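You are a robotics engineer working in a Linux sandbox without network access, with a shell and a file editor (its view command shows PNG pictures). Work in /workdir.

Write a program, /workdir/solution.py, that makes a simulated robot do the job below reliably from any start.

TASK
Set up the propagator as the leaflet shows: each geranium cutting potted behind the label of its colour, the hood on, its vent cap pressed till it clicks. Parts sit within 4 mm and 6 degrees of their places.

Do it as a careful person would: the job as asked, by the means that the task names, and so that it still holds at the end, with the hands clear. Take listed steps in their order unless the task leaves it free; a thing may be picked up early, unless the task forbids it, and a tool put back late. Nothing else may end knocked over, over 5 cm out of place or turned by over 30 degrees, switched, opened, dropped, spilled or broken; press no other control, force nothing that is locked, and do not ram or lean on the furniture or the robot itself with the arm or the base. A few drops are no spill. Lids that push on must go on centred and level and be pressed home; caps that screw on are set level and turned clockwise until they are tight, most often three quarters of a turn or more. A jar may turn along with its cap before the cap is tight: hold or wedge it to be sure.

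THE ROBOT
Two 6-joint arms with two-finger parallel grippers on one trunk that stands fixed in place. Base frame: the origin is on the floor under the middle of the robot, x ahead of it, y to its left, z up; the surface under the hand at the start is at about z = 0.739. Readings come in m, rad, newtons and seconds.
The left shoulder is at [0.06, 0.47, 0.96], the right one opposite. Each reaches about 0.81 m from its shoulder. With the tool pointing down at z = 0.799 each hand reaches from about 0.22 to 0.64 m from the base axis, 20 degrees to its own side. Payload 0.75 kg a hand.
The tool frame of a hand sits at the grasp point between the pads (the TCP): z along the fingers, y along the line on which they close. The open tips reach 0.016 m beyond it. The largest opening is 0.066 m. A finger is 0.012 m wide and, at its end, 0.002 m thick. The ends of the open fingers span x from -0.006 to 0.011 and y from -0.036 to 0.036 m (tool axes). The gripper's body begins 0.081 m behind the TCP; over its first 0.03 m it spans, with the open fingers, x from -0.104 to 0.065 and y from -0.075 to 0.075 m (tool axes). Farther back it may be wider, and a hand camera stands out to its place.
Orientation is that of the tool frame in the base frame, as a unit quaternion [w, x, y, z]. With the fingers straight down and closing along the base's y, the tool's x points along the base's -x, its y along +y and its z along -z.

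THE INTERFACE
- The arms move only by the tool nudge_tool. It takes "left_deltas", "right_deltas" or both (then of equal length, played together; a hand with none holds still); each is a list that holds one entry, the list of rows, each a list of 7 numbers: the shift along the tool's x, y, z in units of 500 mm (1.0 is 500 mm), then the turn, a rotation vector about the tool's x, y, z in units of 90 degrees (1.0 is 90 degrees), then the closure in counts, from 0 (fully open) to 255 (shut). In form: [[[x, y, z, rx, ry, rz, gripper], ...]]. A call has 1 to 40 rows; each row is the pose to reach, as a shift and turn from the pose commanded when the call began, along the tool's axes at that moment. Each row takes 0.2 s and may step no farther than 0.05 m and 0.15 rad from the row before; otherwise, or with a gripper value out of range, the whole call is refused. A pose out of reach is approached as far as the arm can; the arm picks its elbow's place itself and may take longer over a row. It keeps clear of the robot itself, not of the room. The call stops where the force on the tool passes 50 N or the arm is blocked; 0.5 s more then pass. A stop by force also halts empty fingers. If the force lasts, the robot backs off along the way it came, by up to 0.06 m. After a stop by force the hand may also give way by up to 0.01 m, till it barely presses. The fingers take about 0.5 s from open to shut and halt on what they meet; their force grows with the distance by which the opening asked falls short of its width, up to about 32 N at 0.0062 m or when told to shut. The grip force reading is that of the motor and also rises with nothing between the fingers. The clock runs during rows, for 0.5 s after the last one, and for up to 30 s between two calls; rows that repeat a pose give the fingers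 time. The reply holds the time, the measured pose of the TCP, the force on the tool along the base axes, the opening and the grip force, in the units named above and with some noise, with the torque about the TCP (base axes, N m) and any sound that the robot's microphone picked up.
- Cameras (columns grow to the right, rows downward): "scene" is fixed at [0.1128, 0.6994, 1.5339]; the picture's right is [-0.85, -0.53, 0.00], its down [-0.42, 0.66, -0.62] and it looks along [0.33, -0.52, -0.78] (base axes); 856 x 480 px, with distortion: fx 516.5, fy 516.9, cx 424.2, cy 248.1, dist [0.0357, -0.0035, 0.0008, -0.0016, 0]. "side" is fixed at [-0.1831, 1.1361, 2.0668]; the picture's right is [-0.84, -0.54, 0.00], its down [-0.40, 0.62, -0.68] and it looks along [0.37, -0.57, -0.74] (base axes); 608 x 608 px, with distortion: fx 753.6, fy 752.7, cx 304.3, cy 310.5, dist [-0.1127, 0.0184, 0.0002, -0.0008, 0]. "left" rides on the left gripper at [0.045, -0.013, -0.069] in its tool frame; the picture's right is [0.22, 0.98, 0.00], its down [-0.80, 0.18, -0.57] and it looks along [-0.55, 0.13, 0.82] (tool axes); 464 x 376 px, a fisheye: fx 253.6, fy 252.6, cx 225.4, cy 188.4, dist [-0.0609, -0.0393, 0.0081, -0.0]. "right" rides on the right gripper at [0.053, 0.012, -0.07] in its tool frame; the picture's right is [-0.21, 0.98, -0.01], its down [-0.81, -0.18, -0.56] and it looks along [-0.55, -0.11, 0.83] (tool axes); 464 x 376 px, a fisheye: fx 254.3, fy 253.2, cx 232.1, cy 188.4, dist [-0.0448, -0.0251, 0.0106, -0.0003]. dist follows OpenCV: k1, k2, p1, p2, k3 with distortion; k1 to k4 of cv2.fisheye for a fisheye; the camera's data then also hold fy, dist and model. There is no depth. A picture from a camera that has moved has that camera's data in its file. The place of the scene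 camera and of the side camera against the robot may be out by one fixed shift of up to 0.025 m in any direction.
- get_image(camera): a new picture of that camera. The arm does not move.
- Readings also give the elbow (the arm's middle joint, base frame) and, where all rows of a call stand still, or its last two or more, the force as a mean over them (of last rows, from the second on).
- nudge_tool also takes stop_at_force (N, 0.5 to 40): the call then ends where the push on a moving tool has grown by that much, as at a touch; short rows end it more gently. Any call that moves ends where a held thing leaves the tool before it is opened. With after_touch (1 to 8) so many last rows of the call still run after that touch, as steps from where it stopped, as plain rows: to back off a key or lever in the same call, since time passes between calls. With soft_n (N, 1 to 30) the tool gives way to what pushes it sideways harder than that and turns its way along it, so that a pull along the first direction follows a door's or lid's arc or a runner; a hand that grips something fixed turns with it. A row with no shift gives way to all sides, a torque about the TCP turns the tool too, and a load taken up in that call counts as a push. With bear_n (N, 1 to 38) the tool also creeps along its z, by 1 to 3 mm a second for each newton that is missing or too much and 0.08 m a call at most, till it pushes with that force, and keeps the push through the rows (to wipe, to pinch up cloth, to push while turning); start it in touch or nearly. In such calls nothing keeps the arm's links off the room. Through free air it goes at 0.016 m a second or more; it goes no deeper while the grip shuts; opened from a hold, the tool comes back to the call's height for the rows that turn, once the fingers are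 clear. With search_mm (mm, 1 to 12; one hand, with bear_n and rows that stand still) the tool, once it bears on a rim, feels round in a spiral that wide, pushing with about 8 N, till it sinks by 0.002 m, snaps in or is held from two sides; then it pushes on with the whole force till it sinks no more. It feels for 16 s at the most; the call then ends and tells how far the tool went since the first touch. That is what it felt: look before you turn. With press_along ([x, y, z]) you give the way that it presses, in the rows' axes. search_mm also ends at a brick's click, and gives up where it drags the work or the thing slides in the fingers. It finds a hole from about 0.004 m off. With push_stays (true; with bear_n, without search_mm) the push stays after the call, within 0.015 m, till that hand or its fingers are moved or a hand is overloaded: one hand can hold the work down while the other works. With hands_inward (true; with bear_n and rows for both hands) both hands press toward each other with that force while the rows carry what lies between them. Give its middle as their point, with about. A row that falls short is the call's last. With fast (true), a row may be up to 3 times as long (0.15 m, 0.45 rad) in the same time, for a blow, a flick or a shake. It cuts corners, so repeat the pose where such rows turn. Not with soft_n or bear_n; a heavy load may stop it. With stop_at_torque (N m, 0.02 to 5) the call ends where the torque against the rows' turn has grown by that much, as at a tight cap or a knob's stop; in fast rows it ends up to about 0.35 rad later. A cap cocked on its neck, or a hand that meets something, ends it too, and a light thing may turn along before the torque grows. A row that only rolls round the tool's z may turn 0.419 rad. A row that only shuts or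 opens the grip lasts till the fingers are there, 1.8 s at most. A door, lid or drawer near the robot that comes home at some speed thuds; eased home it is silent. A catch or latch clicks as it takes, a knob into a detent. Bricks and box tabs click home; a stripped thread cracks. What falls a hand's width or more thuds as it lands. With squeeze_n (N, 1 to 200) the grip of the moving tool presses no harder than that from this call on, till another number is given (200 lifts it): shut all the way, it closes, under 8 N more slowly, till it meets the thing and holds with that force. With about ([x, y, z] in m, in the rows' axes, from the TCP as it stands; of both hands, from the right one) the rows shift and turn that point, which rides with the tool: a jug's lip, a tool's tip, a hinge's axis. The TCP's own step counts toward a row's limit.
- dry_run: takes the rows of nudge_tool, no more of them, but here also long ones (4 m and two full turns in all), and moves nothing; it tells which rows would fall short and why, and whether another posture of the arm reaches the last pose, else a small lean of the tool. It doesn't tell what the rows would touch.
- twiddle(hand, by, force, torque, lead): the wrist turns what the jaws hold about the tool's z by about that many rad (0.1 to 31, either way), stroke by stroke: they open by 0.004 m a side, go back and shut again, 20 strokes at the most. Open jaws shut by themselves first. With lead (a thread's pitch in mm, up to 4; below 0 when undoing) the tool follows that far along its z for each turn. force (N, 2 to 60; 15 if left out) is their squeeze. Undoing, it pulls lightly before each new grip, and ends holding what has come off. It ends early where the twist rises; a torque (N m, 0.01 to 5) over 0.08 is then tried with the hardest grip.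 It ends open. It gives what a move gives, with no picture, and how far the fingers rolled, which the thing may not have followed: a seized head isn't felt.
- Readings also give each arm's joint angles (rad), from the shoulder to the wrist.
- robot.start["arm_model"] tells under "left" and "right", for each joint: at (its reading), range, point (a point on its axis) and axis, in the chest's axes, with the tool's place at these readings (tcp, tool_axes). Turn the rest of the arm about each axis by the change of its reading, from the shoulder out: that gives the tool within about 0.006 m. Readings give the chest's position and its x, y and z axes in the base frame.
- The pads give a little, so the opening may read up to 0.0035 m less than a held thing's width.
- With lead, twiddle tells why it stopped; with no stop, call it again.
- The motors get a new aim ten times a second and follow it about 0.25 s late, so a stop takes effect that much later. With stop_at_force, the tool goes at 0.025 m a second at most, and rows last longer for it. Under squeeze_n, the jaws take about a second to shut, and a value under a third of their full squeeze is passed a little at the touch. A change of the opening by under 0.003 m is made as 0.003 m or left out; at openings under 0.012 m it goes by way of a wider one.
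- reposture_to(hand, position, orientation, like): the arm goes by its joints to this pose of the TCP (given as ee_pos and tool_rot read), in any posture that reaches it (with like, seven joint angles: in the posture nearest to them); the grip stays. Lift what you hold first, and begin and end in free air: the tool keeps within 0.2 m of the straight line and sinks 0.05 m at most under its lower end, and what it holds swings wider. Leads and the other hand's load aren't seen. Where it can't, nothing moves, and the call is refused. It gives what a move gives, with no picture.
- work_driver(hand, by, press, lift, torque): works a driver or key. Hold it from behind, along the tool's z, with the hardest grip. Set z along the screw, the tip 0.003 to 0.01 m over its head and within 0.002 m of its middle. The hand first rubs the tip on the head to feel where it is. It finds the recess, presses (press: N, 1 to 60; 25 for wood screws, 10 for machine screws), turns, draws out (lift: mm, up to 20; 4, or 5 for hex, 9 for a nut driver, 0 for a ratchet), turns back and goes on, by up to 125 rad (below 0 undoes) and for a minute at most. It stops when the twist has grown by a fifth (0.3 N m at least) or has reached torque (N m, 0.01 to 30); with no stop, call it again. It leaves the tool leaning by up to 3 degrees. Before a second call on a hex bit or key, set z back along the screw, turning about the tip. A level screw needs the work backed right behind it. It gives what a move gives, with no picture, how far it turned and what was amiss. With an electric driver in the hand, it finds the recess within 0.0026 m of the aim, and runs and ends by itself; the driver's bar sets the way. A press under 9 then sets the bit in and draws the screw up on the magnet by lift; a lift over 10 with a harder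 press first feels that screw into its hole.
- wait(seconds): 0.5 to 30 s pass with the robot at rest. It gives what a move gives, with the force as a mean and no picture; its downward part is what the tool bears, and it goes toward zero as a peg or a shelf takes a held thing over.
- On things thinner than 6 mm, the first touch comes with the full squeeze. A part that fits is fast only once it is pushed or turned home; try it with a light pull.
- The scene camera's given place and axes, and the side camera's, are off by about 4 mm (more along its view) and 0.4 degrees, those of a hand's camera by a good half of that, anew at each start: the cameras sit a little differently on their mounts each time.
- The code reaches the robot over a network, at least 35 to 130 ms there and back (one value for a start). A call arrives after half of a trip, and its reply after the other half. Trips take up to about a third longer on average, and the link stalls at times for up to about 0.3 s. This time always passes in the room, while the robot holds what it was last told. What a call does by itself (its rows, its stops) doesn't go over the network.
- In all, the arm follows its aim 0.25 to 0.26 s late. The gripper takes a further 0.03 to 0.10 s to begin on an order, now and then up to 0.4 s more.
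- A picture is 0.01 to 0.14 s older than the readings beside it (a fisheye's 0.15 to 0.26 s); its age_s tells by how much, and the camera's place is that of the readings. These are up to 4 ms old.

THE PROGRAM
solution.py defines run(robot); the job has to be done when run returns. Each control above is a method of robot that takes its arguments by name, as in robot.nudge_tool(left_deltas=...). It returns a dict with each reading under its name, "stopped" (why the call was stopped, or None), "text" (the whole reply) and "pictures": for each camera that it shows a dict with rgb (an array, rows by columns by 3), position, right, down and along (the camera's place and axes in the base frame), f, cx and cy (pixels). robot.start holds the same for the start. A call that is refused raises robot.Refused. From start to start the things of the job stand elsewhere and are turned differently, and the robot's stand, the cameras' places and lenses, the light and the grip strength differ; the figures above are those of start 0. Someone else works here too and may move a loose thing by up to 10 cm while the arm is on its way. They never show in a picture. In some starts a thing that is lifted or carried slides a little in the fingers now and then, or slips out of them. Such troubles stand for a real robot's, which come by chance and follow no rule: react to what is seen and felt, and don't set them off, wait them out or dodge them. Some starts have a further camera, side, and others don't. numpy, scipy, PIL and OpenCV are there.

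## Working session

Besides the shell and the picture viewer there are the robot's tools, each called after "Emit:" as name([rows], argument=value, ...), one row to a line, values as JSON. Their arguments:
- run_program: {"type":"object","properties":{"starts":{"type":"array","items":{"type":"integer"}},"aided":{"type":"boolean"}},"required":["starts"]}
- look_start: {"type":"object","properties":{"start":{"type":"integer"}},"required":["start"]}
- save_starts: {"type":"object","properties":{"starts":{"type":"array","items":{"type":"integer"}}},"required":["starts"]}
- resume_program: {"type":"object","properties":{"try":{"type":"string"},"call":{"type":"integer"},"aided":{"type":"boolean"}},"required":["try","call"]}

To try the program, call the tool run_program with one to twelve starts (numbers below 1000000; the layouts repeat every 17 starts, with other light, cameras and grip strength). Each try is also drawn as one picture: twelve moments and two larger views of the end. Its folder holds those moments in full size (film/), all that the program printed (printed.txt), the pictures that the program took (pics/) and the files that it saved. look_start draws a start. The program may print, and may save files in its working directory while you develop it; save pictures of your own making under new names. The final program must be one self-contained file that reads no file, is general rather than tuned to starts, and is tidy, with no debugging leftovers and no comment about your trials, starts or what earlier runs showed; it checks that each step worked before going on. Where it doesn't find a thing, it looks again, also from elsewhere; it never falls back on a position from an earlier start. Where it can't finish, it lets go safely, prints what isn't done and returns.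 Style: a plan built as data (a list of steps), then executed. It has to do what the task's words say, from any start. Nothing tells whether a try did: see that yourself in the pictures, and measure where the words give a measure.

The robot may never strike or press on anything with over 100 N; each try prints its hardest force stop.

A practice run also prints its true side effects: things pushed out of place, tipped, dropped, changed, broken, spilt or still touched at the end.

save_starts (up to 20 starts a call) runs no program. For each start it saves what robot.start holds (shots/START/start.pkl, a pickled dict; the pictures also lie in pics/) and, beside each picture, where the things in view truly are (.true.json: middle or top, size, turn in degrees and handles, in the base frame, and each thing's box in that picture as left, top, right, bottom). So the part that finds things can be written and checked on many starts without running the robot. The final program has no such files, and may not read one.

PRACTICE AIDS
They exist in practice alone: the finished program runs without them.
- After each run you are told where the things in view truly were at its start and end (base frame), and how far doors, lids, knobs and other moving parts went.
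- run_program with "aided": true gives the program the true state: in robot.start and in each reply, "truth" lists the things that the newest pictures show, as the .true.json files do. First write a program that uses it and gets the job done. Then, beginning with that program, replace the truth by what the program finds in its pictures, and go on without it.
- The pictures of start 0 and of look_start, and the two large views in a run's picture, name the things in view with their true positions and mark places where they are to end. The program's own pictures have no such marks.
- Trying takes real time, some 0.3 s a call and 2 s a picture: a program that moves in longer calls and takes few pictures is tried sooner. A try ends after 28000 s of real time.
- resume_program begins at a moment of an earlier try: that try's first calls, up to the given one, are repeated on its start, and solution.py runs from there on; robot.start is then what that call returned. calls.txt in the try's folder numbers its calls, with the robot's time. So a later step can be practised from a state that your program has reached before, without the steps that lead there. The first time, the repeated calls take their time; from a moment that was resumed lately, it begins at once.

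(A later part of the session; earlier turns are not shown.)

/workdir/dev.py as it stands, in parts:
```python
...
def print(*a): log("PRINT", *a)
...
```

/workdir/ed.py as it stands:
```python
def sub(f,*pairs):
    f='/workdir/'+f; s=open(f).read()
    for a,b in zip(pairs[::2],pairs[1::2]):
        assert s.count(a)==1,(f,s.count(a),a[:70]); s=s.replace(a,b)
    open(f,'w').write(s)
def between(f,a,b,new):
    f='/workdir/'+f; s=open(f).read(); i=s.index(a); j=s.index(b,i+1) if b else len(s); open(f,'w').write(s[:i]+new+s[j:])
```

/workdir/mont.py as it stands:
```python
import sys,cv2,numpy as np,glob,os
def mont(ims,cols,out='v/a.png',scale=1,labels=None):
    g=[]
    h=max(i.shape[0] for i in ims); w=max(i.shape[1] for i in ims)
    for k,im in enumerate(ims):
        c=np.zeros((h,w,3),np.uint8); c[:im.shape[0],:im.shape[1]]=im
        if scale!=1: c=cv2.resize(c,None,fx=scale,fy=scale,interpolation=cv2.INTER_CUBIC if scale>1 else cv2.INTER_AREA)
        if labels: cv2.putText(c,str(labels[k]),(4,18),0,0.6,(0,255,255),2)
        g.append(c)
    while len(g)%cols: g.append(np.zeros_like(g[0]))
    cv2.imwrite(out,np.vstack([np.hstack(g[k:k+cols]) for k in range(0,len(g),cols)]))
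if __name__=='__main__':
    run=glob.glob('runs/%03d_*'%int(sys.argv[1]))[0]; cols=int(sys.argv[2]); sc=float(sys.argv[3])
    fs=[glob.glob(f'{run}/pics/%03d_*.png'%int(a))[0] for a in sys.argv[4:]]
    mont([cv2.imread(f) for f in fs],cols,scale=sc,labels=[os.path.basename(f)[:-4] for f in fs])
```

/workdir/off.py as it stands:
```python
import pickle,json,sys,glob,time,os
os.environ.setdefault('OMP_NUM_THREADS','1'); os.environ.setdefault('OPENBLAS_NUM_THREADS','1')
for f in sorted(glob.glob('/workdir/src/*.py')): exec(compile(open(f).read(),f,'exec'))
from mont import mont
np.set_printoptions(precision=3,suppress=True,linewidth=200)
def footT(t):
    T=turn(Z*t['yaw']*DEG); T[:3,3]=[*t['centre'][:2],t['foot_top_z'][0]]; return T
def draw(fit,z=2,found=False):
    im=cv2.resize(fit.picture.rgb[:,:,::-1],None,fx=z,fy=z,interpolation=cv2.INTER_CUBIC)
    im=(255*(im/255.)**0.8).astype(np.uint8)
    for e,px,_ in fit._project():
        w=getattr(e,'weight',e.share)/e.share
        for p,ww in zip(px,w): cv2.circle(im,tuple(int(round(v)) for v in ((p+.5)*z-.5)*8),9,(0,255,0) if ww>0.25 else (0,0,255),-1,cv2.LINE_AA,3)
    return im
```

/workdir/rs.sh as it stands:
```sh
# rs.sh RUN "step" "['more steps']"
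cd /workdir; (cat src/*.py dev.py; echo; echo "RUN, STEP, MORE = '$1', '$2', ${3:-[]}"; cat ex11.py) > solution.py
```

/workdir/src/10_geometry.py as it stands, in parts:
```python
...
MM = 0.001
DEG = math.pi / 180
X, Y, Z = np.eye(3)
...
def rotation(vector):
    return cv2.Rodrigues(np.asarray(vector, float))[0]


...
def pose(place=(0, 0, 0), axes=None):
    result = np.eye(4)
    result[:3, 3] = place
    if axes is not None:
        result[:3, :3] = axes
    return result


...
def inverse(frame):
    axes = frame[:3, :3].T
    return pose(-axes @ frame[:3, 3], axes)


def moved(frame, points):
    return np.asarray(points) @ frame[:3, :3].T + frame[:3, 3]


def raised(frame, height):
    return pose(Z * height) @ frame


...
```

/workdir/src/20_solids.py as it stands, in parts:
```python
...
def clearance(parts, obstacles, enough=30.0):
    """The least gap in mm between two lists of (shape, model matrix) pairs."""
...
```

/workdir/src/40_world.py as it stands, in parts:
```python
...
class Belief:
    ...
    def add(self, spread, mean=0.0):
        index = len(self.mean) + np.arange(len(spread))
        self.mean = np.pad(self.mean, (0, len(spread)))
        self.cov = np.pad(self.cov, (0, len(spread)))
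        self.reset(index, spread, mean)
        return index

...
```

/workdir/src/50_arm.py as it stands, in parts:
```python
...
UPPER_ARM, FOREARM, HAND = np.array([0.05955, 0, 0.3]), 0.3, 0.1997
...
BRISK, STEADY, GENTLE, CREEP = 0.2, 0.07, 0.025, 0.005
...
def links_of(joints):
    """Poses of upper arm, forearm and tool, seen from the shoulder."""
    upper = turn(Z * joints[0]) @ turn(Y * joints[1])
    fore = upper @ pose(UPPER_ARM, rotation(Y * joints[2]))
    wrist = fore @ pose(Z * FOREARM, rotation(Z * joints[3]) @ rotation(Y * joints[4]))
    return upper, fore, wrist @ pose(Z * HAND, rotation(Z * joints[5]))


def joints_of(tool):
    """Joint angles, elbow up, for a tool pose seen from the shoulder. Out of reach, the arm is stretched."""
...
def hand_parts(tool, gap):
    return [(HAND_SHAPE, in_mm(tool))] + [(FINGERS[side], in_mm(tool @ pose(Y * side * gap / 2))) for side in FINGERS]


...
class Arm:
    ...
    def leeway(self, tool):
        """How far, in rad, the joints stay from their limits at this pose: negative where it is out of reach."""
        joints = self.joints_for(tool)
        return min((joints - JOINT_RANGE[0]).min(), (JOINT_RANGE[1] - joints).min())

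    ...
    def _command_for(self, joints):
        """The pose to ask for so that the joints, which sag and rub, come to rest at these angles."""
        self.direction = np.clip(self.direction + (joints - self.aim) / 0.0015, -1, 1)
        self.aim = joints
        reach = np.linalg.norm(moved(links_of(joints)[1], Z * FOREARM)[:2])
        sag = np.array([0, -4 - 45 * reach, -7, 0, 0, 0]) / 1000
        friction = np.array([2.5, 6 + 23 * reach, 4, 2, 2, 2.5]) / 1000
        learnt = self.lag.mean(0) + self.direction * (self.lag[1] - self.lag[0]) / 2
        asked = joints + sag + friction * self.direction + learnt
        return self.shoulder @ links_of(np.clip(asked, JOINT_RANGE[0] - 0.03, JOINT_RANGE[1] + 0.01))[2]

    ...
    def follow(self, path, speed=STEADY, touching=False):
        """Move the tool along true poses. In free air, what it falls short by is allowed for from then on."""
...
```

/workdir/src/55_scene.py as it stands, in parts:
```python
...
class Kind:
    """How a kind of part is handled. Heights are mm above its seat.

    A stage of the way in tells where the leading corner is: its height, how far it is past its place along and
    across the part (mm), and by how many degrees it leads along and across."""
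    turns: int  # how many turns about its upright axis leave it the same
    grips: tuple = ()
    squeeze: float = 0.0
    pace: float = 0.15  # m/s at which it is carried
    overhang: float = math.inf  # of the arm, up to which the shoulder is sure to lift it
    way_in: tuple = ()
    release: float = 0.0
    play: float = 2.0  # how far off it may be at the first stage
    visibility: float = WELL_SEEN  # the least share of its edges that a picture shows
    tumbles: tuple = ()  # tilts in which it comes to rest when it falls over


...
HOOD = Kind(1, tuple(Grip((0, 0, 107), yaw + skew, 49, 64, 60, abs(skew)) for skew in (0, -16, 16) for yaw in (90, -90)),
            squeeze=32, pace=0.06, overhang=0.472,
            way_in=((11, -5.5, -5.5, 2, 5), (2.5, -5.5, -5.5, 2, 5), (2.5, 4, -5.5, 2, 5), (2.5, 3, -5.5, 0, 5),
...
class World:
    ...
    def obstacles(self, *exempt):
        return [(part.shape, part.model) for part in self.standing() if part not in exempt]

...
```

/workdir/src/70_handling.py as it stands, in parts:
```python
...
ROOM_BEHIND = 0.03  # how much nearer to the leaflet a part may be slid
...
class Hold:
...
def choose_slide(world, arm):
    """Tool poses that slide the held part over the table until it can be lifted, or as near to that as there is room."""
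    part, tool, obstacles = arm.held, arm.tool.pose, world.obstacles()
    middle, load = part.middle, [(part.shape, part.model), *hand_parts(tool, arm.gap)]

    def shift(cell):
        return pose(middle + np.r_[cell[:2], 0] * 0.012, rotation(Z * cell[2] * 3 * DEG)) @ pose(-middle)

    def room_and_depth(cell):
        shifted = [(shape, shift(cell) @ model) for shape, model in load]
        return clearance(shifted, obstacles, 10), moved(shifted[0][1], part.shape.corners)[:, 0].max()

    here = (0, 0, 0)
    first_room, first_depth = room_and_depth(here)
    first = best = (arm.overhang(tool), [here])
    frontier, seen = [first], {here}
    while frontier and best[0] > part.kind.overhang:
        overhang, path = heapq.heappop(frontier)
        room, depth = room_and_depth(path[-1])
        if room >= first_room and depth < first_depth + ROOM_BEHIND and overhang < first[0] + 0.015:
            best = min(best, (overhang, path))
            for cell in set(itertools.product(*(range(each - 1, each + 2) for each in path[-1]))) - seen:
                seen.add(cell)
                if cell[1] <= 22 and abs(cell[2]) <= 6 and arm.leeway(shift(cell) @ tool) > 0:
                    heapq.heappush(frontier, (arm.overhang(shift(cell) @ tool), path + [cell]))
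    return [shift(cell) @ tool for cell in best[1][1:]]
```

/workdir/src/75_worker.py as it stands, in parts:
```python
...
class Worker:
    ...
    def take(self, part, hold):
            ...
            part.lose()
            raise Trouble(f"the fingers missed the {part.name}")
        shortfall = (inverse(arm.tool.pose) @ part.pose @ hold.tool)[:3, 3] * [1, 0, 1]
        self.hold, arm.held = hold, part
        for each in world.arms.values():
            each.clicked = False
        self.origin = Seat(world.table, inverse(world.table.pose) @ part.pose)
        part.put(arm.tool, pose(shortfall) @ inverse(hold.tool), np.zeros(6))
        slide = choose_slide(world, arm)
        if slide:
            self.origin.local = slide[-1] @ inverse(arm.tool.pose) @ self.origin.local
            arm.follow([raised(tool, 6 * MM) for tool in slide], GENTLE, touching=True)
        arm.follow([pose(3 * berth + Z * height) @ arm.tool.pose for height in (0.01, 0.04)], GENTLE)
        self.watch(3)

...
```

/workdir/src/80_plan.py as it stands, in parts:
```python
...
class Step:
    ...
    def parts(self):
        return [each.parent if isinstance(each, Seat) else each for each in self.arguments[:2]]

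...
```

View /workdir/v/a.png

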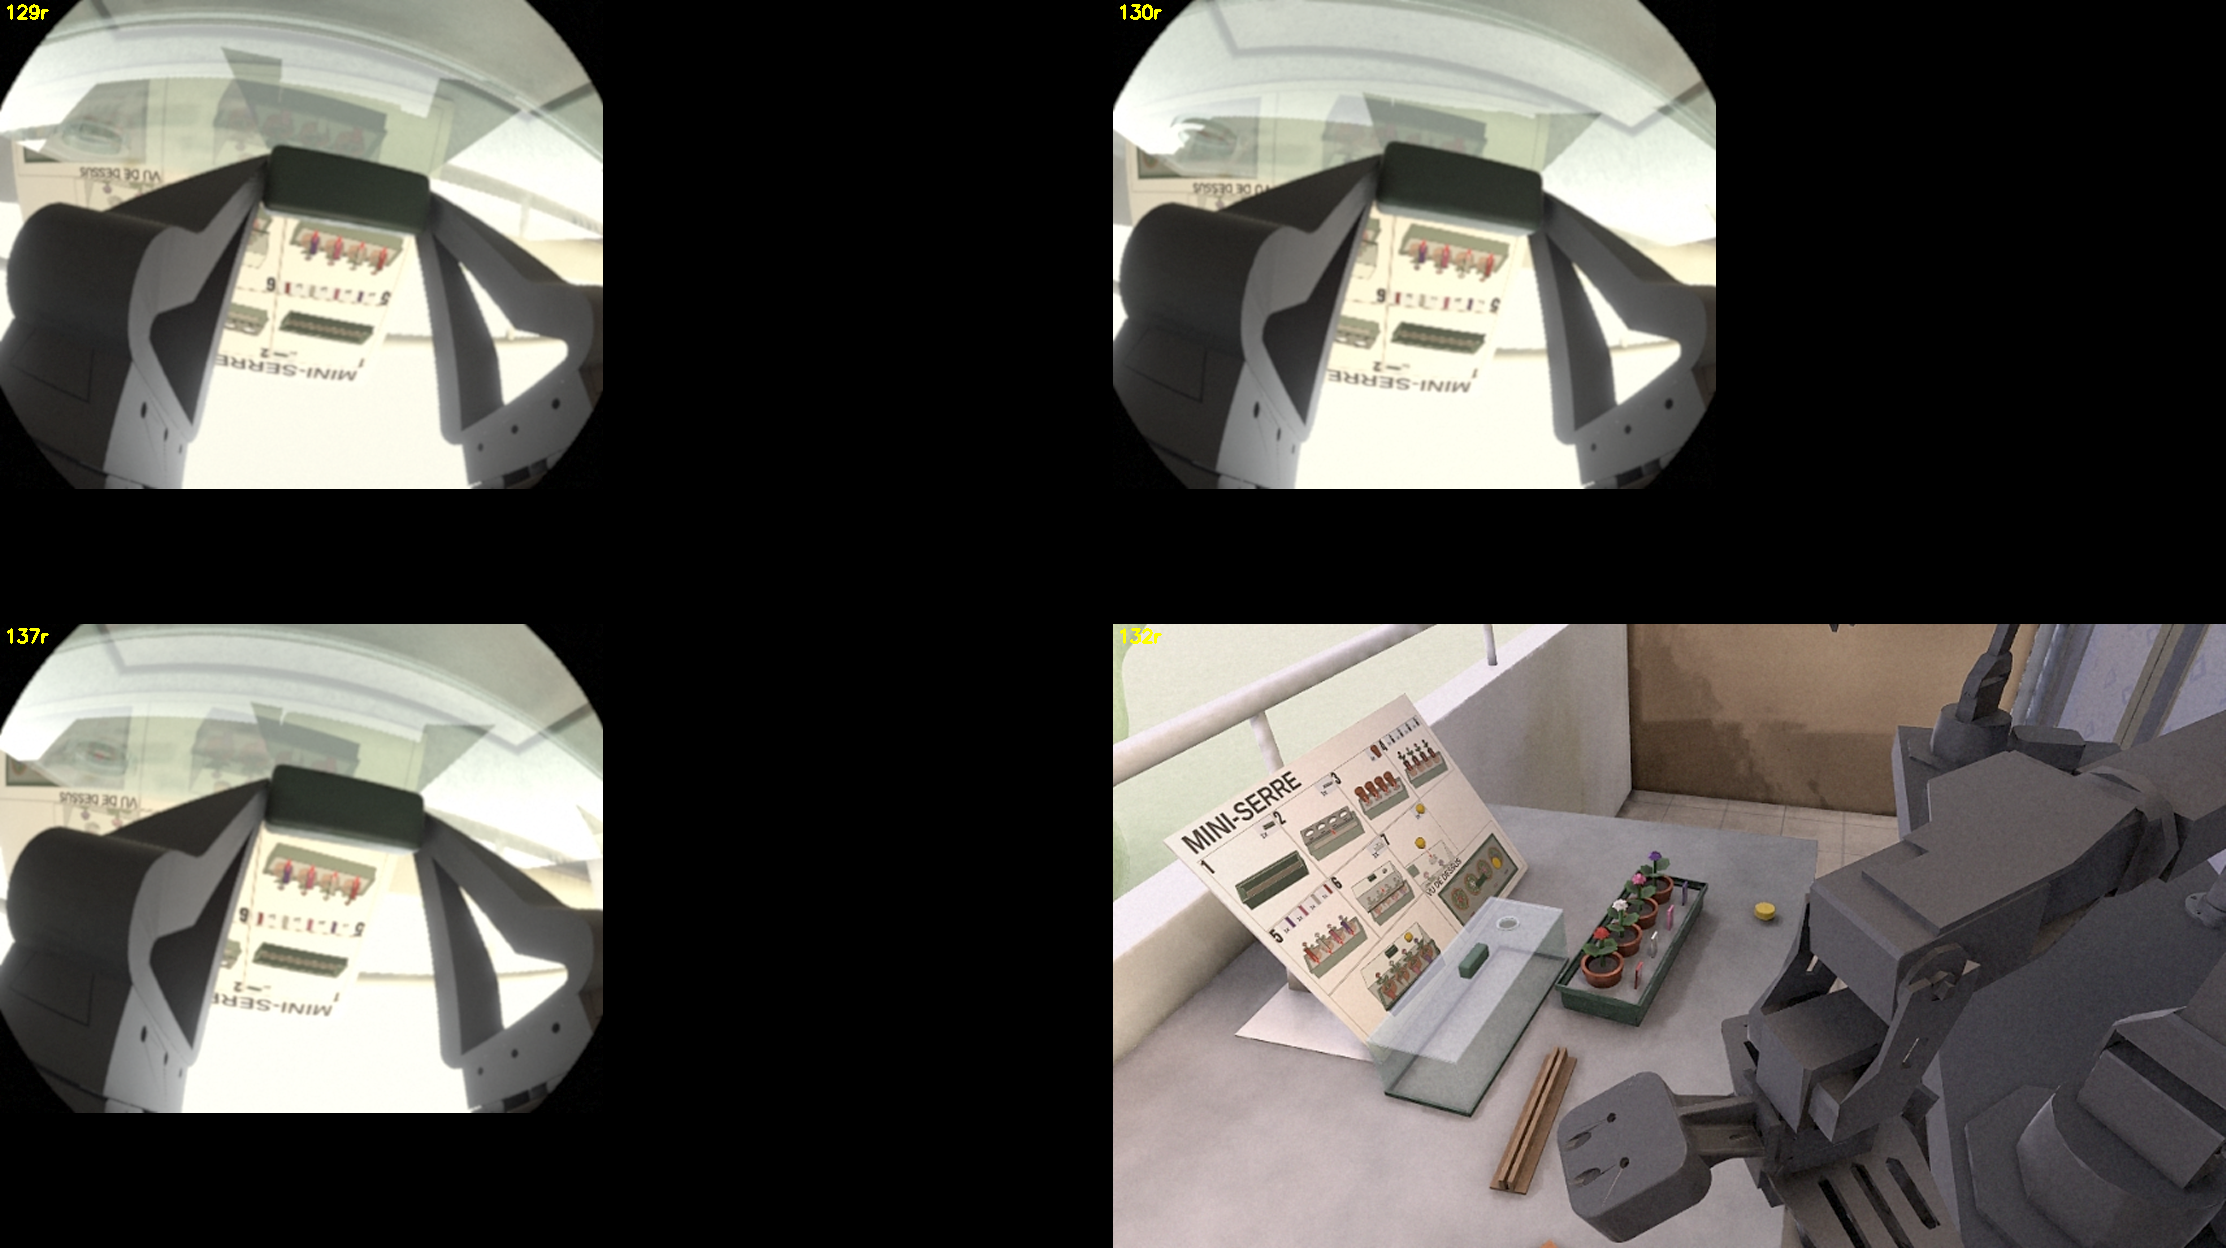

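```bash
cd /workdir && cat t27.py; grep -n "def clearance" -A22 src/20_solids.py; cat src/25_kit.py | sed -n 1,103p; ls -d runs/01[4-9]* runs/02* | tr '\n' ' '
```

```text
from see import *
for run in sys.argv[1:]:
    try: r=Run(run); w=r.w; restore(w,r.d['checks']['seat grid'])
    except Exception as e: print(run,'skip'); continue
    w.tabletop=ConvexHull(np.vstack([moved(p.model,p.shape.corners)[:,:2] for p in w.known()])).equations
    plan=make_plan(w)
    for s in plan:
        if s.action=='seat':
            p,seat=s.arguments
            if p.name=='hood': break
            p.lay(seat.parent,seat.pose(w))
    h=choose_hold(w,p,p.pose,seat); a=h.arm; a.joints=a.joints_for(p.pose@h.tool); a.gap=.048; a.held=p; t=time.time(); path=choose_slide(w,a); T=a.tool.pose
    print(run,'pitch %.0f over %.3f'%(180-lean(T)/DEG,a.overhang(T)),'-> %.3f'%a.overhang(path[-1]) if path else '',wdiff(path[-1],T)[[0,1,5]].round() if path else '',len(path),'%.0fs'%(time.time()-t),'seat %.3f'%a.overhang(raised(seat.pose(w),.1)@h.tool))
123:def clearance(parts, obstacles, enough=30.0):
124-    """The least gap in mm between two lists of (shape, model matrix) pairs."""
125-    for shape, model in parts:
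126-        back = np.linalg.inv(model)
127-        for other, other_model in obstacles:
128-            relative = back @ other_model
129-            if np.linalg.norm(moved(relative, other.middle) - shape.middle) < shape.radius + other.radius + enough:
130-                enough = min(enough, shape.distance(moved(relative, other.skin), enough),
131-                             other.distance(moved(np.linalg.inv(relative), shape.skin), enough))
132-    return enough
133-
134-
COLOURS = {
    "table": (125, 130, 130), "grid": (138, 148, 150), "shade": (100, 105, 105), "slot": (55, 58, 58),
    "green": (25, 48, 32), "mat": (80, 78, 74), "clay": (140, 76, 56), "hollow": (80, 42, 30),
    "soil": (42, 36, 32), "leaf": (50, 90, 45), "red": (150, 30, 35), "white": (190, 190, 175),
    "pink": (190, 90, 140), "purple": (85, 45, 140), "yellow": (210, 175, 55), "wood": (100, 80, 58),
    "hand": (42, 45, 52), "band": (40, 48, 46), "clear": (140, 160, 168),
}
TINTS = {name: np.log(np.array(rgb) + 16.0) for name, rgb in COLOURS.items()}

PLACES = (-102, -34, 34, 102)  # along the grid, from left to right
POT_ROW, LABEL_ROW, VENT, RACK_PLATE = 12, -37, 90, 6


def frame_of(material, outer, inner, heights, spacing):
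    """Four boxes round a rectangle."""
    boxes = []
    for side in (-1, 1):
        boxes.append(box(material, (-outer[0], outer[0]), (side * inner[1], side * outer[1]), heights, spacing))
        boxes.append(box(material, (side * inner[0], side * outer[0]), (-outer[1], outer[1]), heights, spacing))
    return boxes


def base_shape():
    solids = [*frame_of("green", (151, 61), (148, 58), (37, 47), 9),
              *frame_of("green", (149, 59), (143, 53), (38, 39.5), math.inf),
              *frame_of("green", (145, 55), (142, 52), (9, 40), 9),
              *(box("green", (side * 136, side * 142), (-52, 52), (9, 28), 9) for side in (-1, 1)),
              box("green", (-145, 145), (-55, 55), (0, 8), 9), box("mat", (-144, 144), (-54, 54), (5, 9))]
    around = np.vstack([rectangle((110, 12), 30, (8, 0)), rectangle((185, 90), 30, (6, 3))])
    return Shape(0.45, solids, swatches=[("green", rectangle((145, 55), 30, (10, 5)), around)], faint=True)


def grid_shape():
    marks = [(rectangle((141, 51), 8, (30, 14)), "grid", "shade")]
    plate, around = [rectangle((134, 44), 8, (10, 4))], [rectangle((152, 62), 8, (6, 4))]
    for x in PLACES:
        marks.append((circle(24.1, 8, 20, (x, POT_ROW), -1), "grid", "shade"))
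        marks.append((rectangle((9.5, 2), 8, (5, 1), (x, LABEL_ROW), -1), "grid", "slot"))
        plate.append(circle(3, 8, 2, (x, -22)))
        around.append(circle(15, 8, 6, (x, POT_ROW)))
    return Shape(0.08, [box("grid", (-141, 141), (-51, 51), (0, 8))], marks, [("pale", np.vstack(plate), np.vstack(around))])


def pot_shape():
    solids = [Cone("clay", (18.7, 27.8), (0, 47.5), (20, 5)), Cone("clay", (28.5, 28.5), (47.5, 52), (32, 1))]
    return Shape(0.3, solids, [(circle(23.5, 52, 24, outward=-1), "clay", "hollow")],
                 [("clay", np.vstack([circle(22, 48, 10), circle(13, 8, 5)]), np.vstack([circle(40, 48, 10), circle(34, 8, 6)]))])


def cutting_shape(colour):
    solids = [Cone("soil", (14.4, 19.8), (0, 40.6), (24, 6)), Cone("leaf", (4, 4), (40.6, 92)),
              Cone("leaf", (21, 24), (57, 79)), Cone(colour, (11, 9), (92, 101))]
    return Shape(0.4, solids, swatches=[(colour, circle(3, 96, 4), circle(20, 96, 8)),
                                        ("dark", np.vstack([circle(9, 8, 5), circle(12, 30, 5)]), circle(36, 18, 10))])


def label_shape(colour):
    """A white label's face may be as grey as the table: it is known by its bright top."""
    def lines(ys, zs):
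        return np.vstack([stroke((-8, y, z), (8, y, z), Z, 3) for y in ys for z in zs])

    solids = [box(colour, (-8.9, 8.9), (-1.45, 1.45), (0, 62), 4.2)]
    sides = [np.vstack([stroke((x, y, 30), (x, y, 85), Z, 3) for y in (-10, 10)]) for x in (-18, 18)]
    if colour != "white":
        return Shape(0.12, solids, swatches=[(colour, lines([0], (36, 50, 58, 62)), side) for side in sides])
    return Shape(0.12, solids, [(rectangle((8.9, 1.45), 62, (5, 1)), colour, "table")],
                 [("glint", lines([0], (60, 63)), side) for side in sides])


def hood_shape():
    solids = [*frame_of("band", (146.3, 56.3), (145.6, 55.6), (0, 7.8), 11),
              box("clear", (-146, 146), (-56, 56), (7.8, 96), 13), box("green", (-24, 24), (-6.8, 6.8), (96.6, 114.7), 4)]
    vent = [(circle(12, 98, 24, (VENT, 0), -1), "clear", "shade"), (circle(16, 98, 24, (VENT, 0)), "clear", "table")]
    return Shape(0.5, solids, vent,
                 [("green", stroke((-22, 0, 108), (22, 0, 108), Z, 5), rectangle((40, 24), 108, (4, 2))),
                  ("clear", rectangle((134, 46), 96, (10, 4)), rectangle((165, 75), 96, (10, 4)))])


def cap_shape():
    solids = [Cone("yellow", (8.4, 8.4), (0, 7.3), (16, 1)), Cone("yellow", (15.5, 15.5), (7.3, 17.4), (28, 2))]
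    return Shape(0.35, solids, swatches=[("yellow", circle(10, 13, 8), circle(25, 13, 10))])


def rack_shape():
    rails = [box("wood", (-100, 100), (side * 2, side * 8), (RACK_PLATE, 26)) for side in (-1, 1)]
    around = [rectangle((100, 36), 6, (8, 0)), *(stroke((x, -18, 6), (x, 18, 6), Z, 5) for x in (-116, 116))]
    return Shape(0.4, [box("wood", (-100, 100), (-20, 20), (0, RACK_PLATE), 9), *rails],
                 [(rectangle((100, 2), 26, (14, 0), outward=-1), "wood", "soil")],
                 [("wood", rectangle((94, 14), 6, (12, 2)), side) for side in around])


def finger_shape(side):
    """One finger in the tool's axes, its pad at y = 0."""
    def section(xs, ys, z):
        return corners_of(xs, side * np.array(ys), (z,))

    tip, waist = section((-0.85, 9.1), (0, 1.68), 15.85), section((-16.47, 17.72), (4.29, 20.87), -28)
    root = [(x, side * y, z) for y in (5.8, 21.5)
            for x, z in ((-22, -44), (19, -41), (30, -50), (33, -57), (31, -64), (31, -81), (-19, -81), (-25, -57))]
    return Shape(0.1, [Hull("hand", tip + waist, 3), Hull("hand", waist + section((-22.5, 21), (5.9, 21.5), -45)),
                  Hull("hand", root)])


runs/014_start0 runs/014_start4 runs/014_start9 runs/015_start21 runs/015_start29 runs/015_start34 runs/016_start18 runs/016_start22 runs/016_start24 runs/016_start31 runs/017_start18 runs/017_start19 runs/017_start20 runs/017_start23 runs/017_start24 runs/017_start25 runs/017_start27 runs/017_start30 runs/017_start31 runs/017_start33 runs/018_start31 runs/019_start20 runs/019_start23 runs/019_start26 runs/019_start27 runs/019_start28 runs/019_start30 runs/019_start31 runs/019_start33 runs/020_start27 runs/021_start27 runs/022_start20 runs/023_start20 runs/024_start27 runs/024_start28 runs/024_start36 runs/024_start39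 runs/024_start41 runs/024_start42 runs/024_start48 runs/024_start52 
```

```bash
cd /workdir && python - <<'E'
s=open('t27.py').read()
s=s.replace("    print(run,","    room=lambda X:clearance([(p.shape,X@inverse(T)@p.model)],w.obstacles(),60)\n    print(run,'room %.0f->%.0f'%(room(T),room(path[-1] if path else T)),")
open('t27.py','w').write(s)
E
python t27.py 014_start0 016_start18 017_start19 019_start20 015_start21 016_start22 019_start23 017_start24 017_start25 019_start26 019_start27 019_start28 015_start29 019_start30 019_start31 019_start33 024_start27
```

```text
014_start0 skip
016_start18 room 21->19 pitch 55 over 0.533 -> 0.469 [  0.  98. -18.] 8 0s seat 0.362
017_start19 room 31->7 pitch 55 over 0.529 -> 0.494 [ 36. 120.   3.] 11 1s seat 0.405
019_start20 room 34->12 pitch 50 over 0.515 -> 0.471 [  0.  73. -12.] 6 0s seat 0.390
015_start21 room 19->19 pitch 28 over 0.460   0 0s seat 0.304
016_start22 room 16->16 pitch 28 over 0.460   0 0s seat 0.314
019_start23 room 43->33 pitch 45 over 0.479 -> 0.462 [-12.  12.  -3.] 1 0s seat 0.292
017_start24 room 26->15 pitch 45 over 0.498 -> 0.471 [-12.  48.   3.] 4 0s seat 0.364
017_start25 room 30->16 pitch 50 over 0.507 -> 0.492 [ 0. 36.  0.] 3 1s seat 0.402
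019_start26 room 25->25 pitch 28 over 0.471   0 0s seat 0.341
019_start27 room 29->18 pitch 50 over 0.542 -> 0.472 [ 12. 204.   0.] 19 0s seat 0.409
019_start28 room 31->31 pitch 21 over 0.452   0 0s seat 0.321
015_start29 room 36->36 pitch 21 over 0.457   0 0s seat 0.304
019_start30 room 22->14 pitch 55 over 0.535 -> 0.471 [ 24. 239.   6.] 20 0s seat 0.406
019_start31 room 43->16 pitch 65 over 0.550 -> 0.469 [-25. 179.   9.] 15 0s seat 0.417
019_start33 room 22->22 pitch 14 over 0.450   0 0s seat 0.322
024_start27 room 29->19 pitch 50 over 0.543 -> 0.471 [ 12. 216.   3.] 18 0s seat 0.409
```

```bash
cd /workdir && cat > t28.py <<'E'
import sys,glob,pickle,numpy as np
from off import *
np.set_printoptions(precision=0,suppress=True,linewidth=200)
for d in sorted(sum((glob.glob(f'runs/{a}*') for a in sys.argv[1:]),[])):
    try: D=pickle.load(open(f'{d}/dev.pkl','rb'))
    except Exception: continue
    s='left'; st=D['start']; sh=pose(np.add(st['chest position'],st['arm_model'][s]['point'][1])); mir=np.array([-1,1,1,-1,1,-1])
    J=lambda r:np.delete(r[s+'_joint angles'],2)*mir
    cmd=sh@links_of(J(st))[2]; pq=J(st); R=[]
    for k,(n,kw,r) in enumerate(D['calls'],1):
        if n=='reposture_to' and kw['hand']==s: w,x,y,z=kw['orientation']; cmd=pose(kw['position'],Rotation.from_quat([x,y,z,w]).as_matrix())
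        if s+'_deltas' not in kw: continue
        if 'bear_n' in kw or r['stopped']: break
        row=np.array(kw[s+'_deltas'][0][-1]); cmd=cmd@pose(row[:3]*.5,rotation(row[3:6]*90*DEG))
        q=J(r); c=joints_of(inverse(sh)@cmd); reach=np.linalg.norm(moved(links_of(q)[1],Z*FOREARM)[:2]); dr=np.clip((q-pq)/.003,-1,1); pq=q
        model=np.array([0,-4-45*reach,-7,0,0,0])+np.array([2.5,6+23*reach,4,2,2,2.5])*dr
        hood=abs(r[s+'_finger_gap']-.048)<.004 and r[s+'_finger_force']>20
        R.append([hood,dr[1],reach,r[s+'_ee_pos'][2],*(1000*(c-q)-model)])
    R=np.array(R); h=R[:,0]>0; up=R[:,1]<-.9; dn=R[:,1]>.9
    if h.sum(): print(d[5:],'empty up',R[~h&up&(R[:,2]>.4)][:,[5,6,8]].mean(0),'hood up',*R[h&up][:2][:,[5,6,8]],'r%.2f'%R[h&up][0,2],'dn',*R[h&dn][:2][:,[5,6,8]])
E
python t28.py 016 019 024_start41 017_start2 017_start1
```

```text
016_start22 empty up [ 5. -2.  1.] hood up [ -5. -10.   3.] [37.  1. -6.] r0.53 dn [  4.  15. -14.] [ 3.  4. -8.]
017_start18 empty up [12. -1. -1.] hood up [ -6. -13.   3.] [35.  2. -8.] r0.59 dn [1. 2. 1.] [3. 1. 7.]
017_start19 empty up [ 8.  2. -0.] hood up [-17.  -5.  -1.] [33.  1. -7.] r0.59 dn [-4.  6. -7.] [-0.  0. -3.]
017_start20 empty up [13. -0. -1.] hood up [-19.  -4.  -2.] r0.58 dn
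017_start24 empty up [13. -2. -0.] hood up [-15.  -6.  -3.] [31.  4. -5.] r0.56 dn [ 6. -4. -7.] [ 4.  3. -4.]
017_start25 empty up [ 7. -1. -0.] hood up [ -6. -10.  -4.] [37. -1. -4.] r0.58 dn [  0.  13. -14.] [-2.  1. -6.]
019_start23 empty up [ 5. -3.  2.] hood up [-8. -5. -1.] [-6.  1.  1.] r0.57 dn [-48.  11. -11.] [ 2.  6. -7.]
019_start26 empty up [ 4.  2. -3.] hood up [-21.   5. -12.] [31. -1. -5.] r0.54 dn [-2.  4. -1.] [-3.  5. -4.]
019_start27 empty up [ 0. -3.  1.] hood up [-33. -12.  -7.] r0.60 dn [  9. -18.   8.]
019_start28 empty up [ 7. -2. -1.] hood up [-6. -7. -2.] [ 48. -24.  10.] r0.52 dn [ 5. -4. -0.] [ 4. -0. -5.]
019_start30 empty up [ 6.  0. -1.] hood up [-10.  -7.   2.] [-11.   3.   1.] r0.58 dn [-2.  3. -5.] [-4.  6. -3.]
019_start31 empty up [ 8. -0. -0.] hood up [-14.   1.  -0.] [-17.  16.  -6.] r0.59 dn [ 1.  4. 10.] [  0. -13.   6.]
019_start33 empty up [ 8. -3.  1.] hood up [-5. -8.  4.] [38. -4.  1.] r0.53 dn [-2.  6. -1.] [ 5.  3. -3.]
024_start41 empty up [6. 1. 1.] hood up [-17.   5.  -0.] [-16.  -4.   1.] r0.51 dn [-1.  5. -5.] [ -1.  11. -11.]
```

```bash
cd /workdir && cat ed.py && python - <<'E'
from ed import *
sub('src/50_arm.py','''        reach = np.linalg.norm(moved(links_of(joints)[1], Z * FOREARM)[:2])
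        sag = np.array([0, -4 - 45 * reach, -7, 0, 0, 0]) / 1000
        friction = np.array([2.5, 6 + 23 * reach, 4, 2, 2, 2.5]) / 1000
''','''        heft = self.held.kind.heft if self.held else 0.0
        lever = np.linalg.norm(moved(links_of(joints)[1], Z * FOREARM)[:2]) * (1 + heft)
        sag = np.array([0, -4 - 45 * lever, -7 - 14 * heft, 0, 0, 0]) / 1000
        friction = np.array([2.5, 6 + 23 * lever, 4, 2, 2, 2.5]) / 1000
''')
sub('src/55_scene.py','''    overhang: float = math.inf''','''    heft: float = 0.0  # the load that it adds at the shoulder, as a share of the arm's own
    overhang: float = math.inf''')
sub('src/55_scene.py','pace=0.06, overhang=0.472','pace=0.06, heft=0.5, overhang=0.475')
sub('src/70_handling.py','''    middle, load = part.middle, [(part.shape, part.model), *hand_parts(tool, arm.gap)]
''','''    middle, model = part.middle, part.model
''')
sub('src/70_handling.py','''    def room_and_depth(cell):
        shifted = [(shape, shift(cell) @ model) for shape, model in load]
        return clearance(shifted, obstacles, 10), moved(shifted[0][1], part.shape.corners)[:, 0].max()

    here = (0, 0, 0)
    first_room, first_depth = room_and_depth(here)
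''','''    def room(cell):
        """Round the part, round the hand and toward the leaflet."""
        return np.array([clearance([(part.shape, shift(cell) @ model)], obstacles, 17),
                         clearance(hand_parts(shift(cell) @ tool, arm.gap), obstacles, 10),
                         -moved(shift(cell) @ model, part.shape.corners)[:, 0].max()])

    here = (0, 0, 0)
    needed = room(here) - [0, 0, ROOM_BEHIND]
''')
sub('src/70_handling.py','''        room, depth = room_and_depth(path[-1])
        if room >= first_room and depth < first_depth + ROOM_BEHIND and overhang < first[0] + 0.015:
''','''        if all(room(path[-1]) >= needed) and overhang < first[0] + 0.015:
''')
sub('src/70_handling.py','''    return [shift(cell) @ tool for cell in best[1][1:]]''','''    return [shift(cell) @ tool for cell in best[1]]''')
sub('src/75_worker.py','''        slide = choose_slide(world, arm)
        if slide:
            self.origin.local = slide[-1] @ inverse(arm.tool.pose) @ self.origin.local
            arm.follow([raised(tool, 6 * MM) for tool in slide], GENTLE, touching=True)
        arm.follow([pose(3 * berth + Z * height) @ arm.tool.pose for height in (0.01, 0.04)], GENTLE)
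''','''        slide = choose_slide(world, arm)
        if len(slide) > 1:
            self.origin.local = slide[-1] @ inverse(slide[0]) @ self.origin.local
            arm.follow(slide, GENTLE, touching=True)
        arm.follow([pose(3 * berth + Z * height) @ slide[-1] for height in (0.01, 0.04)], GENTLE)
''')
E
python t27.py 016_start18 017_start19 019_start20 015_start21 019_start23 017_start24 017_start25 019_start26 019_start27 019_start30 019_start31 024_start27 024_start36 024_start42
```

```text
def sub(f,*pairs):
    f='/workdir/'+f; s=open(f).read()
    for a,b in zip(pairs[::2],pairs[1::2]):
        assert s.count(a)==1,(f,s.count(a),a[:70]); s=s.replace(a,b)
    open(f,'w').write(s)
def between(f,a,b,new):
    f='/workdir/'+f; s=open(f).read(); i=s.index(a); j=s.index(b,i+1) if b else len(s); open(f,'w').write(s[:i]+new+s[j:])
016_start18 room 21->19 pitch 55 over 0.533 -> 0.469 [  0.  98. -18.] 9 0s seat 0.362
017_start19 room 31->21 pitch 55 over 0.529 -> 0.506 [24. 72.  0.] 8 1s seat 0.405
019_start20 room 34->18 pitch 50 over 0.515 -> 0.473 [ 0. 73. -9.] 7 0s seat 0.390
015_start21 room 19->19 pitch 28 over 0.460 -> 0.460 [0. 0. 0.] 1 0s seat 0.304
019_start23 room 43->33 pitch 45 over 0.479 -> 0.462 [-12.  12.  -3.] 2 0s seat 0.292
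017_start24 room 26->23 pitch 45 over 0.498 -> 0.472 [-12.  47.   6.] 5 0s seat 0.364
017_start25 room 30->18 pitch 50 over 0.507 -> 0.494 [ 0. 36.  3.] 4 1s seat 0.402
019_start26 room 25->25 pitch 28 over 0.471 -> 0.471 [0. 0. 0.] 1 0s seat 0.341
019_start27 room 29->19 pitch 50 over 0.542 -> 0.475 [ 12. 192.   0.] 17 0s seat 0.409
019_start30 room 22->23 pitch 55 over 0.535 -> 0.476 [ 36. 263.   6.] 23 2s seat 0.406
019_start31 room 43->16 pitch 65 over 0.550 -> 0.469 [-25. 179.   9.] 16 0s seat 0.417
024_start27 room 29->18 pitch 50 over 0.543 -> 0.473 [ 12. 204.   0.] 18 0s seat 0.409
024_start36 room 30->20 pitch 55 over 0.528 -> 0.511 [24. 60.  0.] 7 1s seat 0.405
024_start42 room 30->17 pitch 50 over 0.508 -> 0.493 [ 0. 36.  0.] 4 1s seat 0.402
```

```bash
cd /workdir && cat t25.py; python - <<'E'
import json
for s in (2,8,14,10):
    T=json.load(open(f'/workdir/shots/{s}/pics/000_scene.true.json'))
    T=T if isinstance(T,list) else T.get('things',T)
    print(s,[(t['name'][-10:],t['centre'][:2],t.get('yaw')) for t in T if any(k in t['name'] for k in ('hood','base','rack','leaflet','card','stand'))])
E
```

```text
# top views of layouts (scene picture warped on the table), with hood and base outlines
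from off import *
ims=[]
for s in map(int,sys.argv[1:]):
    st=pickle.load(open(f'shots/{s}/start.pkl','rb')); T={}
    for f in glob.glob(f'shots/{s}/pics/*.true.json'):
        j=json.load(open(f)); j=[v for v in j.values() if isinstance(v,list)][0] if isinstance(j,dict) else j
        for t in j: T[t['name']]=t
    p=Picture('scene',st['pictures']['scene']); z=T['propagator base']['foot_top_z'][0]; k=400
    xs,ys=np.meshgrid(1.0-np.arange(320)/k,0.75-np.arange(420)/k,indexing='ij')
    px=p.project(moved(inverse(p.told),np.stack([xs,ys,0*xs+z],-1).reshape(-1,3))).reshape(320,420,2).astype(np.float32)
    im=cv2.remap(p.rgb[:,:,::-1].copy(),px[...,0],px[...,1],cv2.INTER_LINEAR); P=lambda q:np.int32([(0.75-q[...,1])*k,(1-q[...,0])*k]).T
    for n in ('propagator base','clear hood','pot grid'):
        cv2.polylines(im,[P(moved(footT(T[n]),np.array([[.143,.055,0],[-.143,.055,0],[-.143,-.055,0],[.143,-.055,0]])))],True,(0,255,255))
    cv2.circle(im,tuple(map(int,P(np.array([.06,.47])))),int(.66*k),(0,0,255))
    h=np.array(T['clear hood']['centre']); cv2.putText(im,'%d r%.3f'%(s,np.hypot(*(h[:2]-[.06,.47]))),(5,310),0,.6,(255,255,255),2); ims.append(im)
cv2.imwrite('v/a.png',np.vstack([np.hstack(ims[i:i+3]) for i in range(0,len(ims),3)]))
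2 [('gator base', [0.464, 0.041], -107.0), ('clear hood', [0.616, 0.019], -101.0)]
8 [('gator base', [0.537, 0.151], -90.0), ('clear hood', [0.68, 0.169], -89.0)]
14 [('gator base', [0.539, 0.075], -95.0), ('clear hood', [0.708, 0.061], -100.0)]
10 [('gator base', [0.55, 0.129], -97.0), ('clear hood', [0.688, 0.081], -96.0)]
```

```bash
cd /workdir && python t25.py 2 8 14 10 13 1
```

```text
(no output)
```

View /workdir/v/a.png

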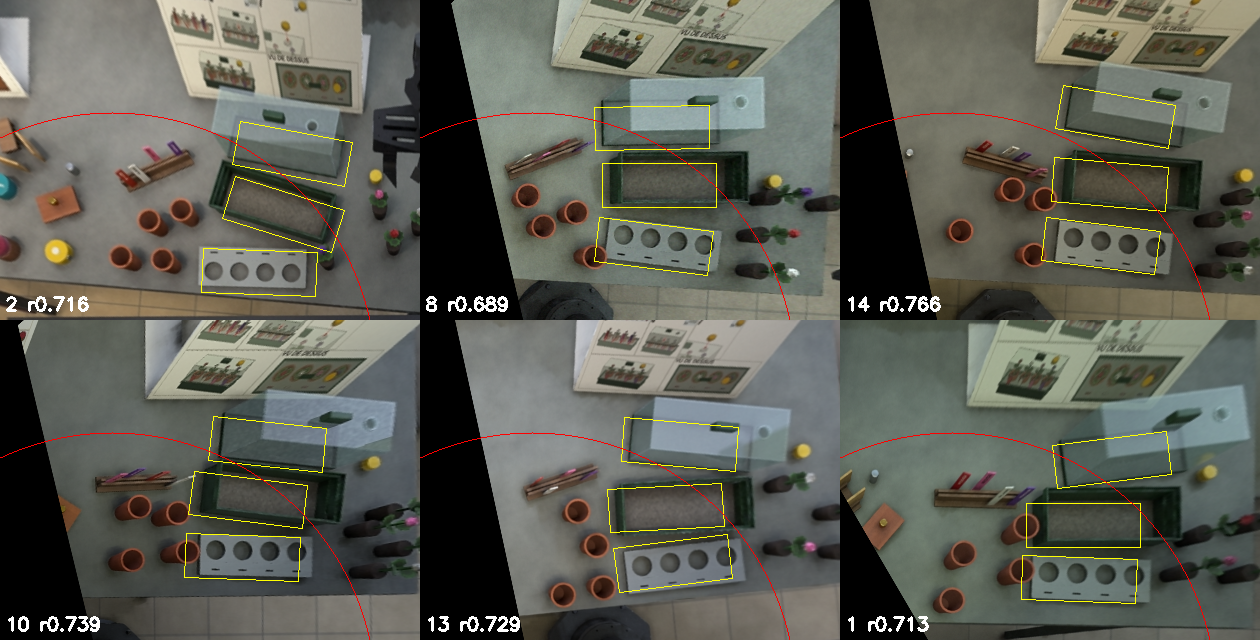

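```bash
cd /workdir && python - <<'E'
from ed import *
sub('src/70_handling.py','''        """Round the part, round the hand and toward the leaflet."""
        return np.array([clearance([(part.shape, shift(cell) @ model)], obstacles, 17),
                         clearance(hand_parts(shift(cell) @ tool, arm.gap), obstacles, 10),
                         -moved(shift(cell) @ model, part.shape.corners)[:, 0].max()])
''','''        """Toward the base, whose lip would catch a rising rim, toward all else, and toward the leaflet."""
        load = [(part.shape, shift(cell) @ model)]
        return np.array([clearance(load, [(base.shape, base.model)], 17),
                         clearance(load + hand_parts(shift(cell) @ tool, arm.gap), obstacles, 5),
                         -moved(shift(cell) @ model, part.shape.corners)[:, 0].max()])
''','''    middle, model = part.middle, part.model
''','''    middle, model, base = part.middle, part.model, world.parts["base"]
''')
E
python t27.py 016_start18 017_start19 019_start20 017_start24 017_start25 019_start27 019_start30 019_start31 024_start27 024_start36 024_start42; sh rs.sh 024_start27 "seat hood"; cat ex11.py
```

```text
016_start18 room 21->22 pitch 55 over 0.533 -> 0.470 [-12.  86. -12.] 10 0s seat 0.362
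017_start19 room 31->6 pitch 55 over 0.529 -> 0.482 [ 48. 179.   9.] 16 2s seat 0.405
019_start20 room 34->17 pitch 50 over 0.515 -> 0.474 [-12.  60.  -3.] 6 0s seat 0.390
017_start24 room 26->23 pitch 45 over 0.498 -> 0.472 [-12.  47.   6.] 5 0s seat 0.364
017_start25 room 30->6 pitch 50 over 0.507 -> 0.473 [ 24. 144.  -3.] 13 0s seat 0.402
019_start27 room 29->19 pitch 50 over 0.542 -> 0.475 [ 12. 192.   0.] 17 0s seat 0.409
019_start30 room 22->8 pitch 55 over 0.535 -> 0.473 [ 12. 180.   0.] 16 0s seat 0.406
019_start31 room 43->19 pitch 65 over 0.550 -> 0.472 [-25. 167.   9.] 17 0s seat 0.417
024_start27 room 29->18 pitch 50 over 0.543 -> 0.473 [ 12. 204.   0.] 18 0s seat 0.409
024_start36 room 30->13 pitch 55 over 0.528 -> 0.505 [24. 72.  0.] 7 1s seat 0.405
024_start42 room 30->7 pitch 50 over 0.508 -> 0.472 [ 12. 109.  -9.] 10 0s seat 0.402
def body(robot):
    w = resumed(RUN, STEP); w.tabletop = pickle.load(open(f"/workdir/runs/{RUN}/dev.pkl", "rb"))["checks"]["tabletop"]
    for a in w.arms.values(): a._read(robot.r.start)
    k = Worker(w); plan = make_plan(w); names = list(map(str, plan))
    for s in [plan[names.index(n)] for n in [STEP] + MORE]:
        if not carry_out(k, s): break
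    carry_out(k, Step("withdraw"))
def run(robot): dev_run(robot, body)
```

```bash
cd /workdir && python - <<'E'
from ed import *
between('src/70_handling.py','def choose_slide',None,'''def choose_slide(world, arm):
    """Tool poses that slide the held part over the table until it can be lifted, or as near to that as there is room."""
    part, tool, obstacles = arm.held, arm.tool.pose, world.obstacles()
    middle, model, base = part.middle, part.model, world.parts["base"]

    def shift(cell):
        return pose(middle + np.r_[cell[:2], 0] * 0.012, rotation(Z * cell[2] * 3 * DEG)) @ pose(-middle)

    def room(cell):
        """All round, toward the leaflet, and toward the base, whose lip would catch a rising rim."""
        load = [(part.shape, shift(cell) @ model)]
        return np.array([clearance(load + hand_parts(shift(cell) @ tool, arm.gap), obstacles, 7),
                         -moved(shift(cell) @ model, part.shape.corners)[:, 0].max(),
                         clearance(load, [(base.shape, base.model)], 18)])

    here = (0, 0, 0)
    needed = room(here) - [0, ROOM_BEHIND, 0]
    first = best = (arm.overhang(tool), [here])
    frontier, seen = [first], {here}
    while frontier and best[0] > part.kind.overhang:
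        overhang, path = heapq.heappop(frontier)
        *can_pass, can_rise = room(path[-1]) >= needed
        if all(can_pass) and overhang < first[0] + 0.015:
            if can_rise:
                best = min(best, (overhang, path))
            for cell in set(itertools.product(*(range(each - 1, each + 2) for each in path[-1]))) - seen:
                seen.add(cell)
                if cell[1] <= 22 and abs(cell[2]) <= 6 and arm.leeway(shift(cell) @ tool) > 0:
                    heapq.heappush(frontier, (arm.overhang(shift(cell) @ tool), path + [cell]))
    return [shift(cell) @ tool for cell in best[1]]


''')
E
python t27.py 016_start18 017_start19 019_start20 017_start24 017_start25 019_start27 019_start30 019_start31 024_start27 024_start36 024_start42; sh rs.sh 024_start27 "seat hood"
```

```text
016_start18 room 21->19 pitch 55 over 0.533 -> 0.469 [  0.  98. -18.] 9 0s seat 0.362
017_start19 room 31->7 pitch 55 over 0.529 -> 0.494 [ 36. 120.   3.] 12 2s seat 0.405
019_start20 room 34->12 pitch 50 over 0.515 -> 0.454 [ 12. 145. -12.] 13 0s seat 0.390
017_start24 room 26->13 pitch 45 over 0.498 -> 0.464 [-12.  71.   6.] 7 0s seat 0.364
017_start25 room 30->8 pitch 50 over 0.507 -> 0.480 [ 24. 120.  -3.] 11 2s seat 0.402
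019_start27 room 29->9 pitch 50 over 0.542 -> 0.455 [  0. 262.  15.] 27 1s seat 0.409
019_start30 room 22->8 pitch 55 over 0.535 -> 0.473 [ 12. 180.   0.] 16 0s seat 0.406
019_start31 room 43->16 pitch 65 over 0.550 -> 0.469 [-25. 179.   9.] 16 0s seat 0.417
024_start27 room 29->9 pitch 50 over 0.543 -> 0.455 [  0. 262.  15.] 26 1s seat 0.409
024_start36 room 30->13 pitch 55 over 0.528 -> 0.505 [24. 72.  0.] 8 1s seat 0.405
024_start42 room 30->7 pitch 50 over 0.508 -> 0.472 [ 12. 109.  -9.] 10 0s seat 0.402
```

Emit:
resume_program(try="024_start27", call=440, aided=true)

```text
start 27: the program ran to its end; ended at 1005 s after 74 calls; force stops 0; side effects: none; picture: runs/025_start27/film.png
truly, at the start (base frame, m): propagator base middle [0.55, 0.129, 0.756], turned -97.0 degrees; pot grid middle [0.407, 0.144, 0.737], turned -92.0 degrees; clay pot middle [0.41, 0.352, 0.759], turned -81.0 degrees; red geranium cutting middle [0.5, -0.144, 0.782], turned -102.0 degrees; red plant label middle [0.589, 0.413, 0.768], turned 92.0 degrees; clay pot middle [0.392, 0.48, 0.759], turned -84.0 degrees; white geranium cutting middle [0.363, -0.103, 0.782], turned -72.0 degrees; white plant label middle [0.578, 0.355, 0.768], turned 101.0 degrees; clay pot middle [0.5, 0.374, 0.759], turned -87.0 degrees; pink geranium cutting middle [0.464, -0.091, 0.782], turned -57.0 degrees; pink plant label middle [0.585, 0.509, 0.768], turned 92.0 degrees; clay pot middle [0.515, 0.463, 0.759], turned -105.0 degrees; purple geranium cutting middle [0.417, -0.165, 0.782], turned -74.0 degrees; purple plant label middle [0.597, 0.468, 0.768], turned 94.0 degrees; clear hood middle [0.688, 0.081, 0.789], turned -96.0 degrees; vent cap middle [0.627, -0.131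, 0.742], turned -46.0 degrees
truly, at the end (base frame, m): propagator base middle [0.543, 0.122, 0.756], turned -98.0 degrees; pot grid middle [0.543, 0.123, 0.764], turned -98.0 degrees; clay pot middle [0.55, 0.088, 0.766], turned 16.0 degrees; red geranium cutting middle [0.566, 0.22, 0.794], turned -128.0 degrees; red plant label middle [0.522, 0.226, 0.771], turned 82.0 degrees; clay pot middle [0.541, 0.023, 0.766], turned 163.0 degrees; white geranium cutting middle [0.559, 0.152, 0.794], turned 22.0 degrees; white plant label middle [0.513, 0.16, 0.771], turned 82.0 degrees; clay pot middle [0.569, 0.218, 0.766], turned 27.0 degrees; pink geranium cutting middle [0.549, 0.089, 0.794], turned 11.0 degrees; pink plant label middle [0.503, 0.095, 0.771], turned -98.0 degrees; clay pot middle [0.56, 0.153, 0.766], turned 172.0 degrees; purple geranium cutting middle [0.543, 0.021, 0.794], turned -113.0 degrees; purple plant label middle [0.494, 0.03, 0.771], turned 82.0 degrees; clear hood middle [0.545, 0.123, 0.828], turned -98.0 degrees; vent cap middle [0.382, -0.001, 0.742], turned 12.0 degrees
```

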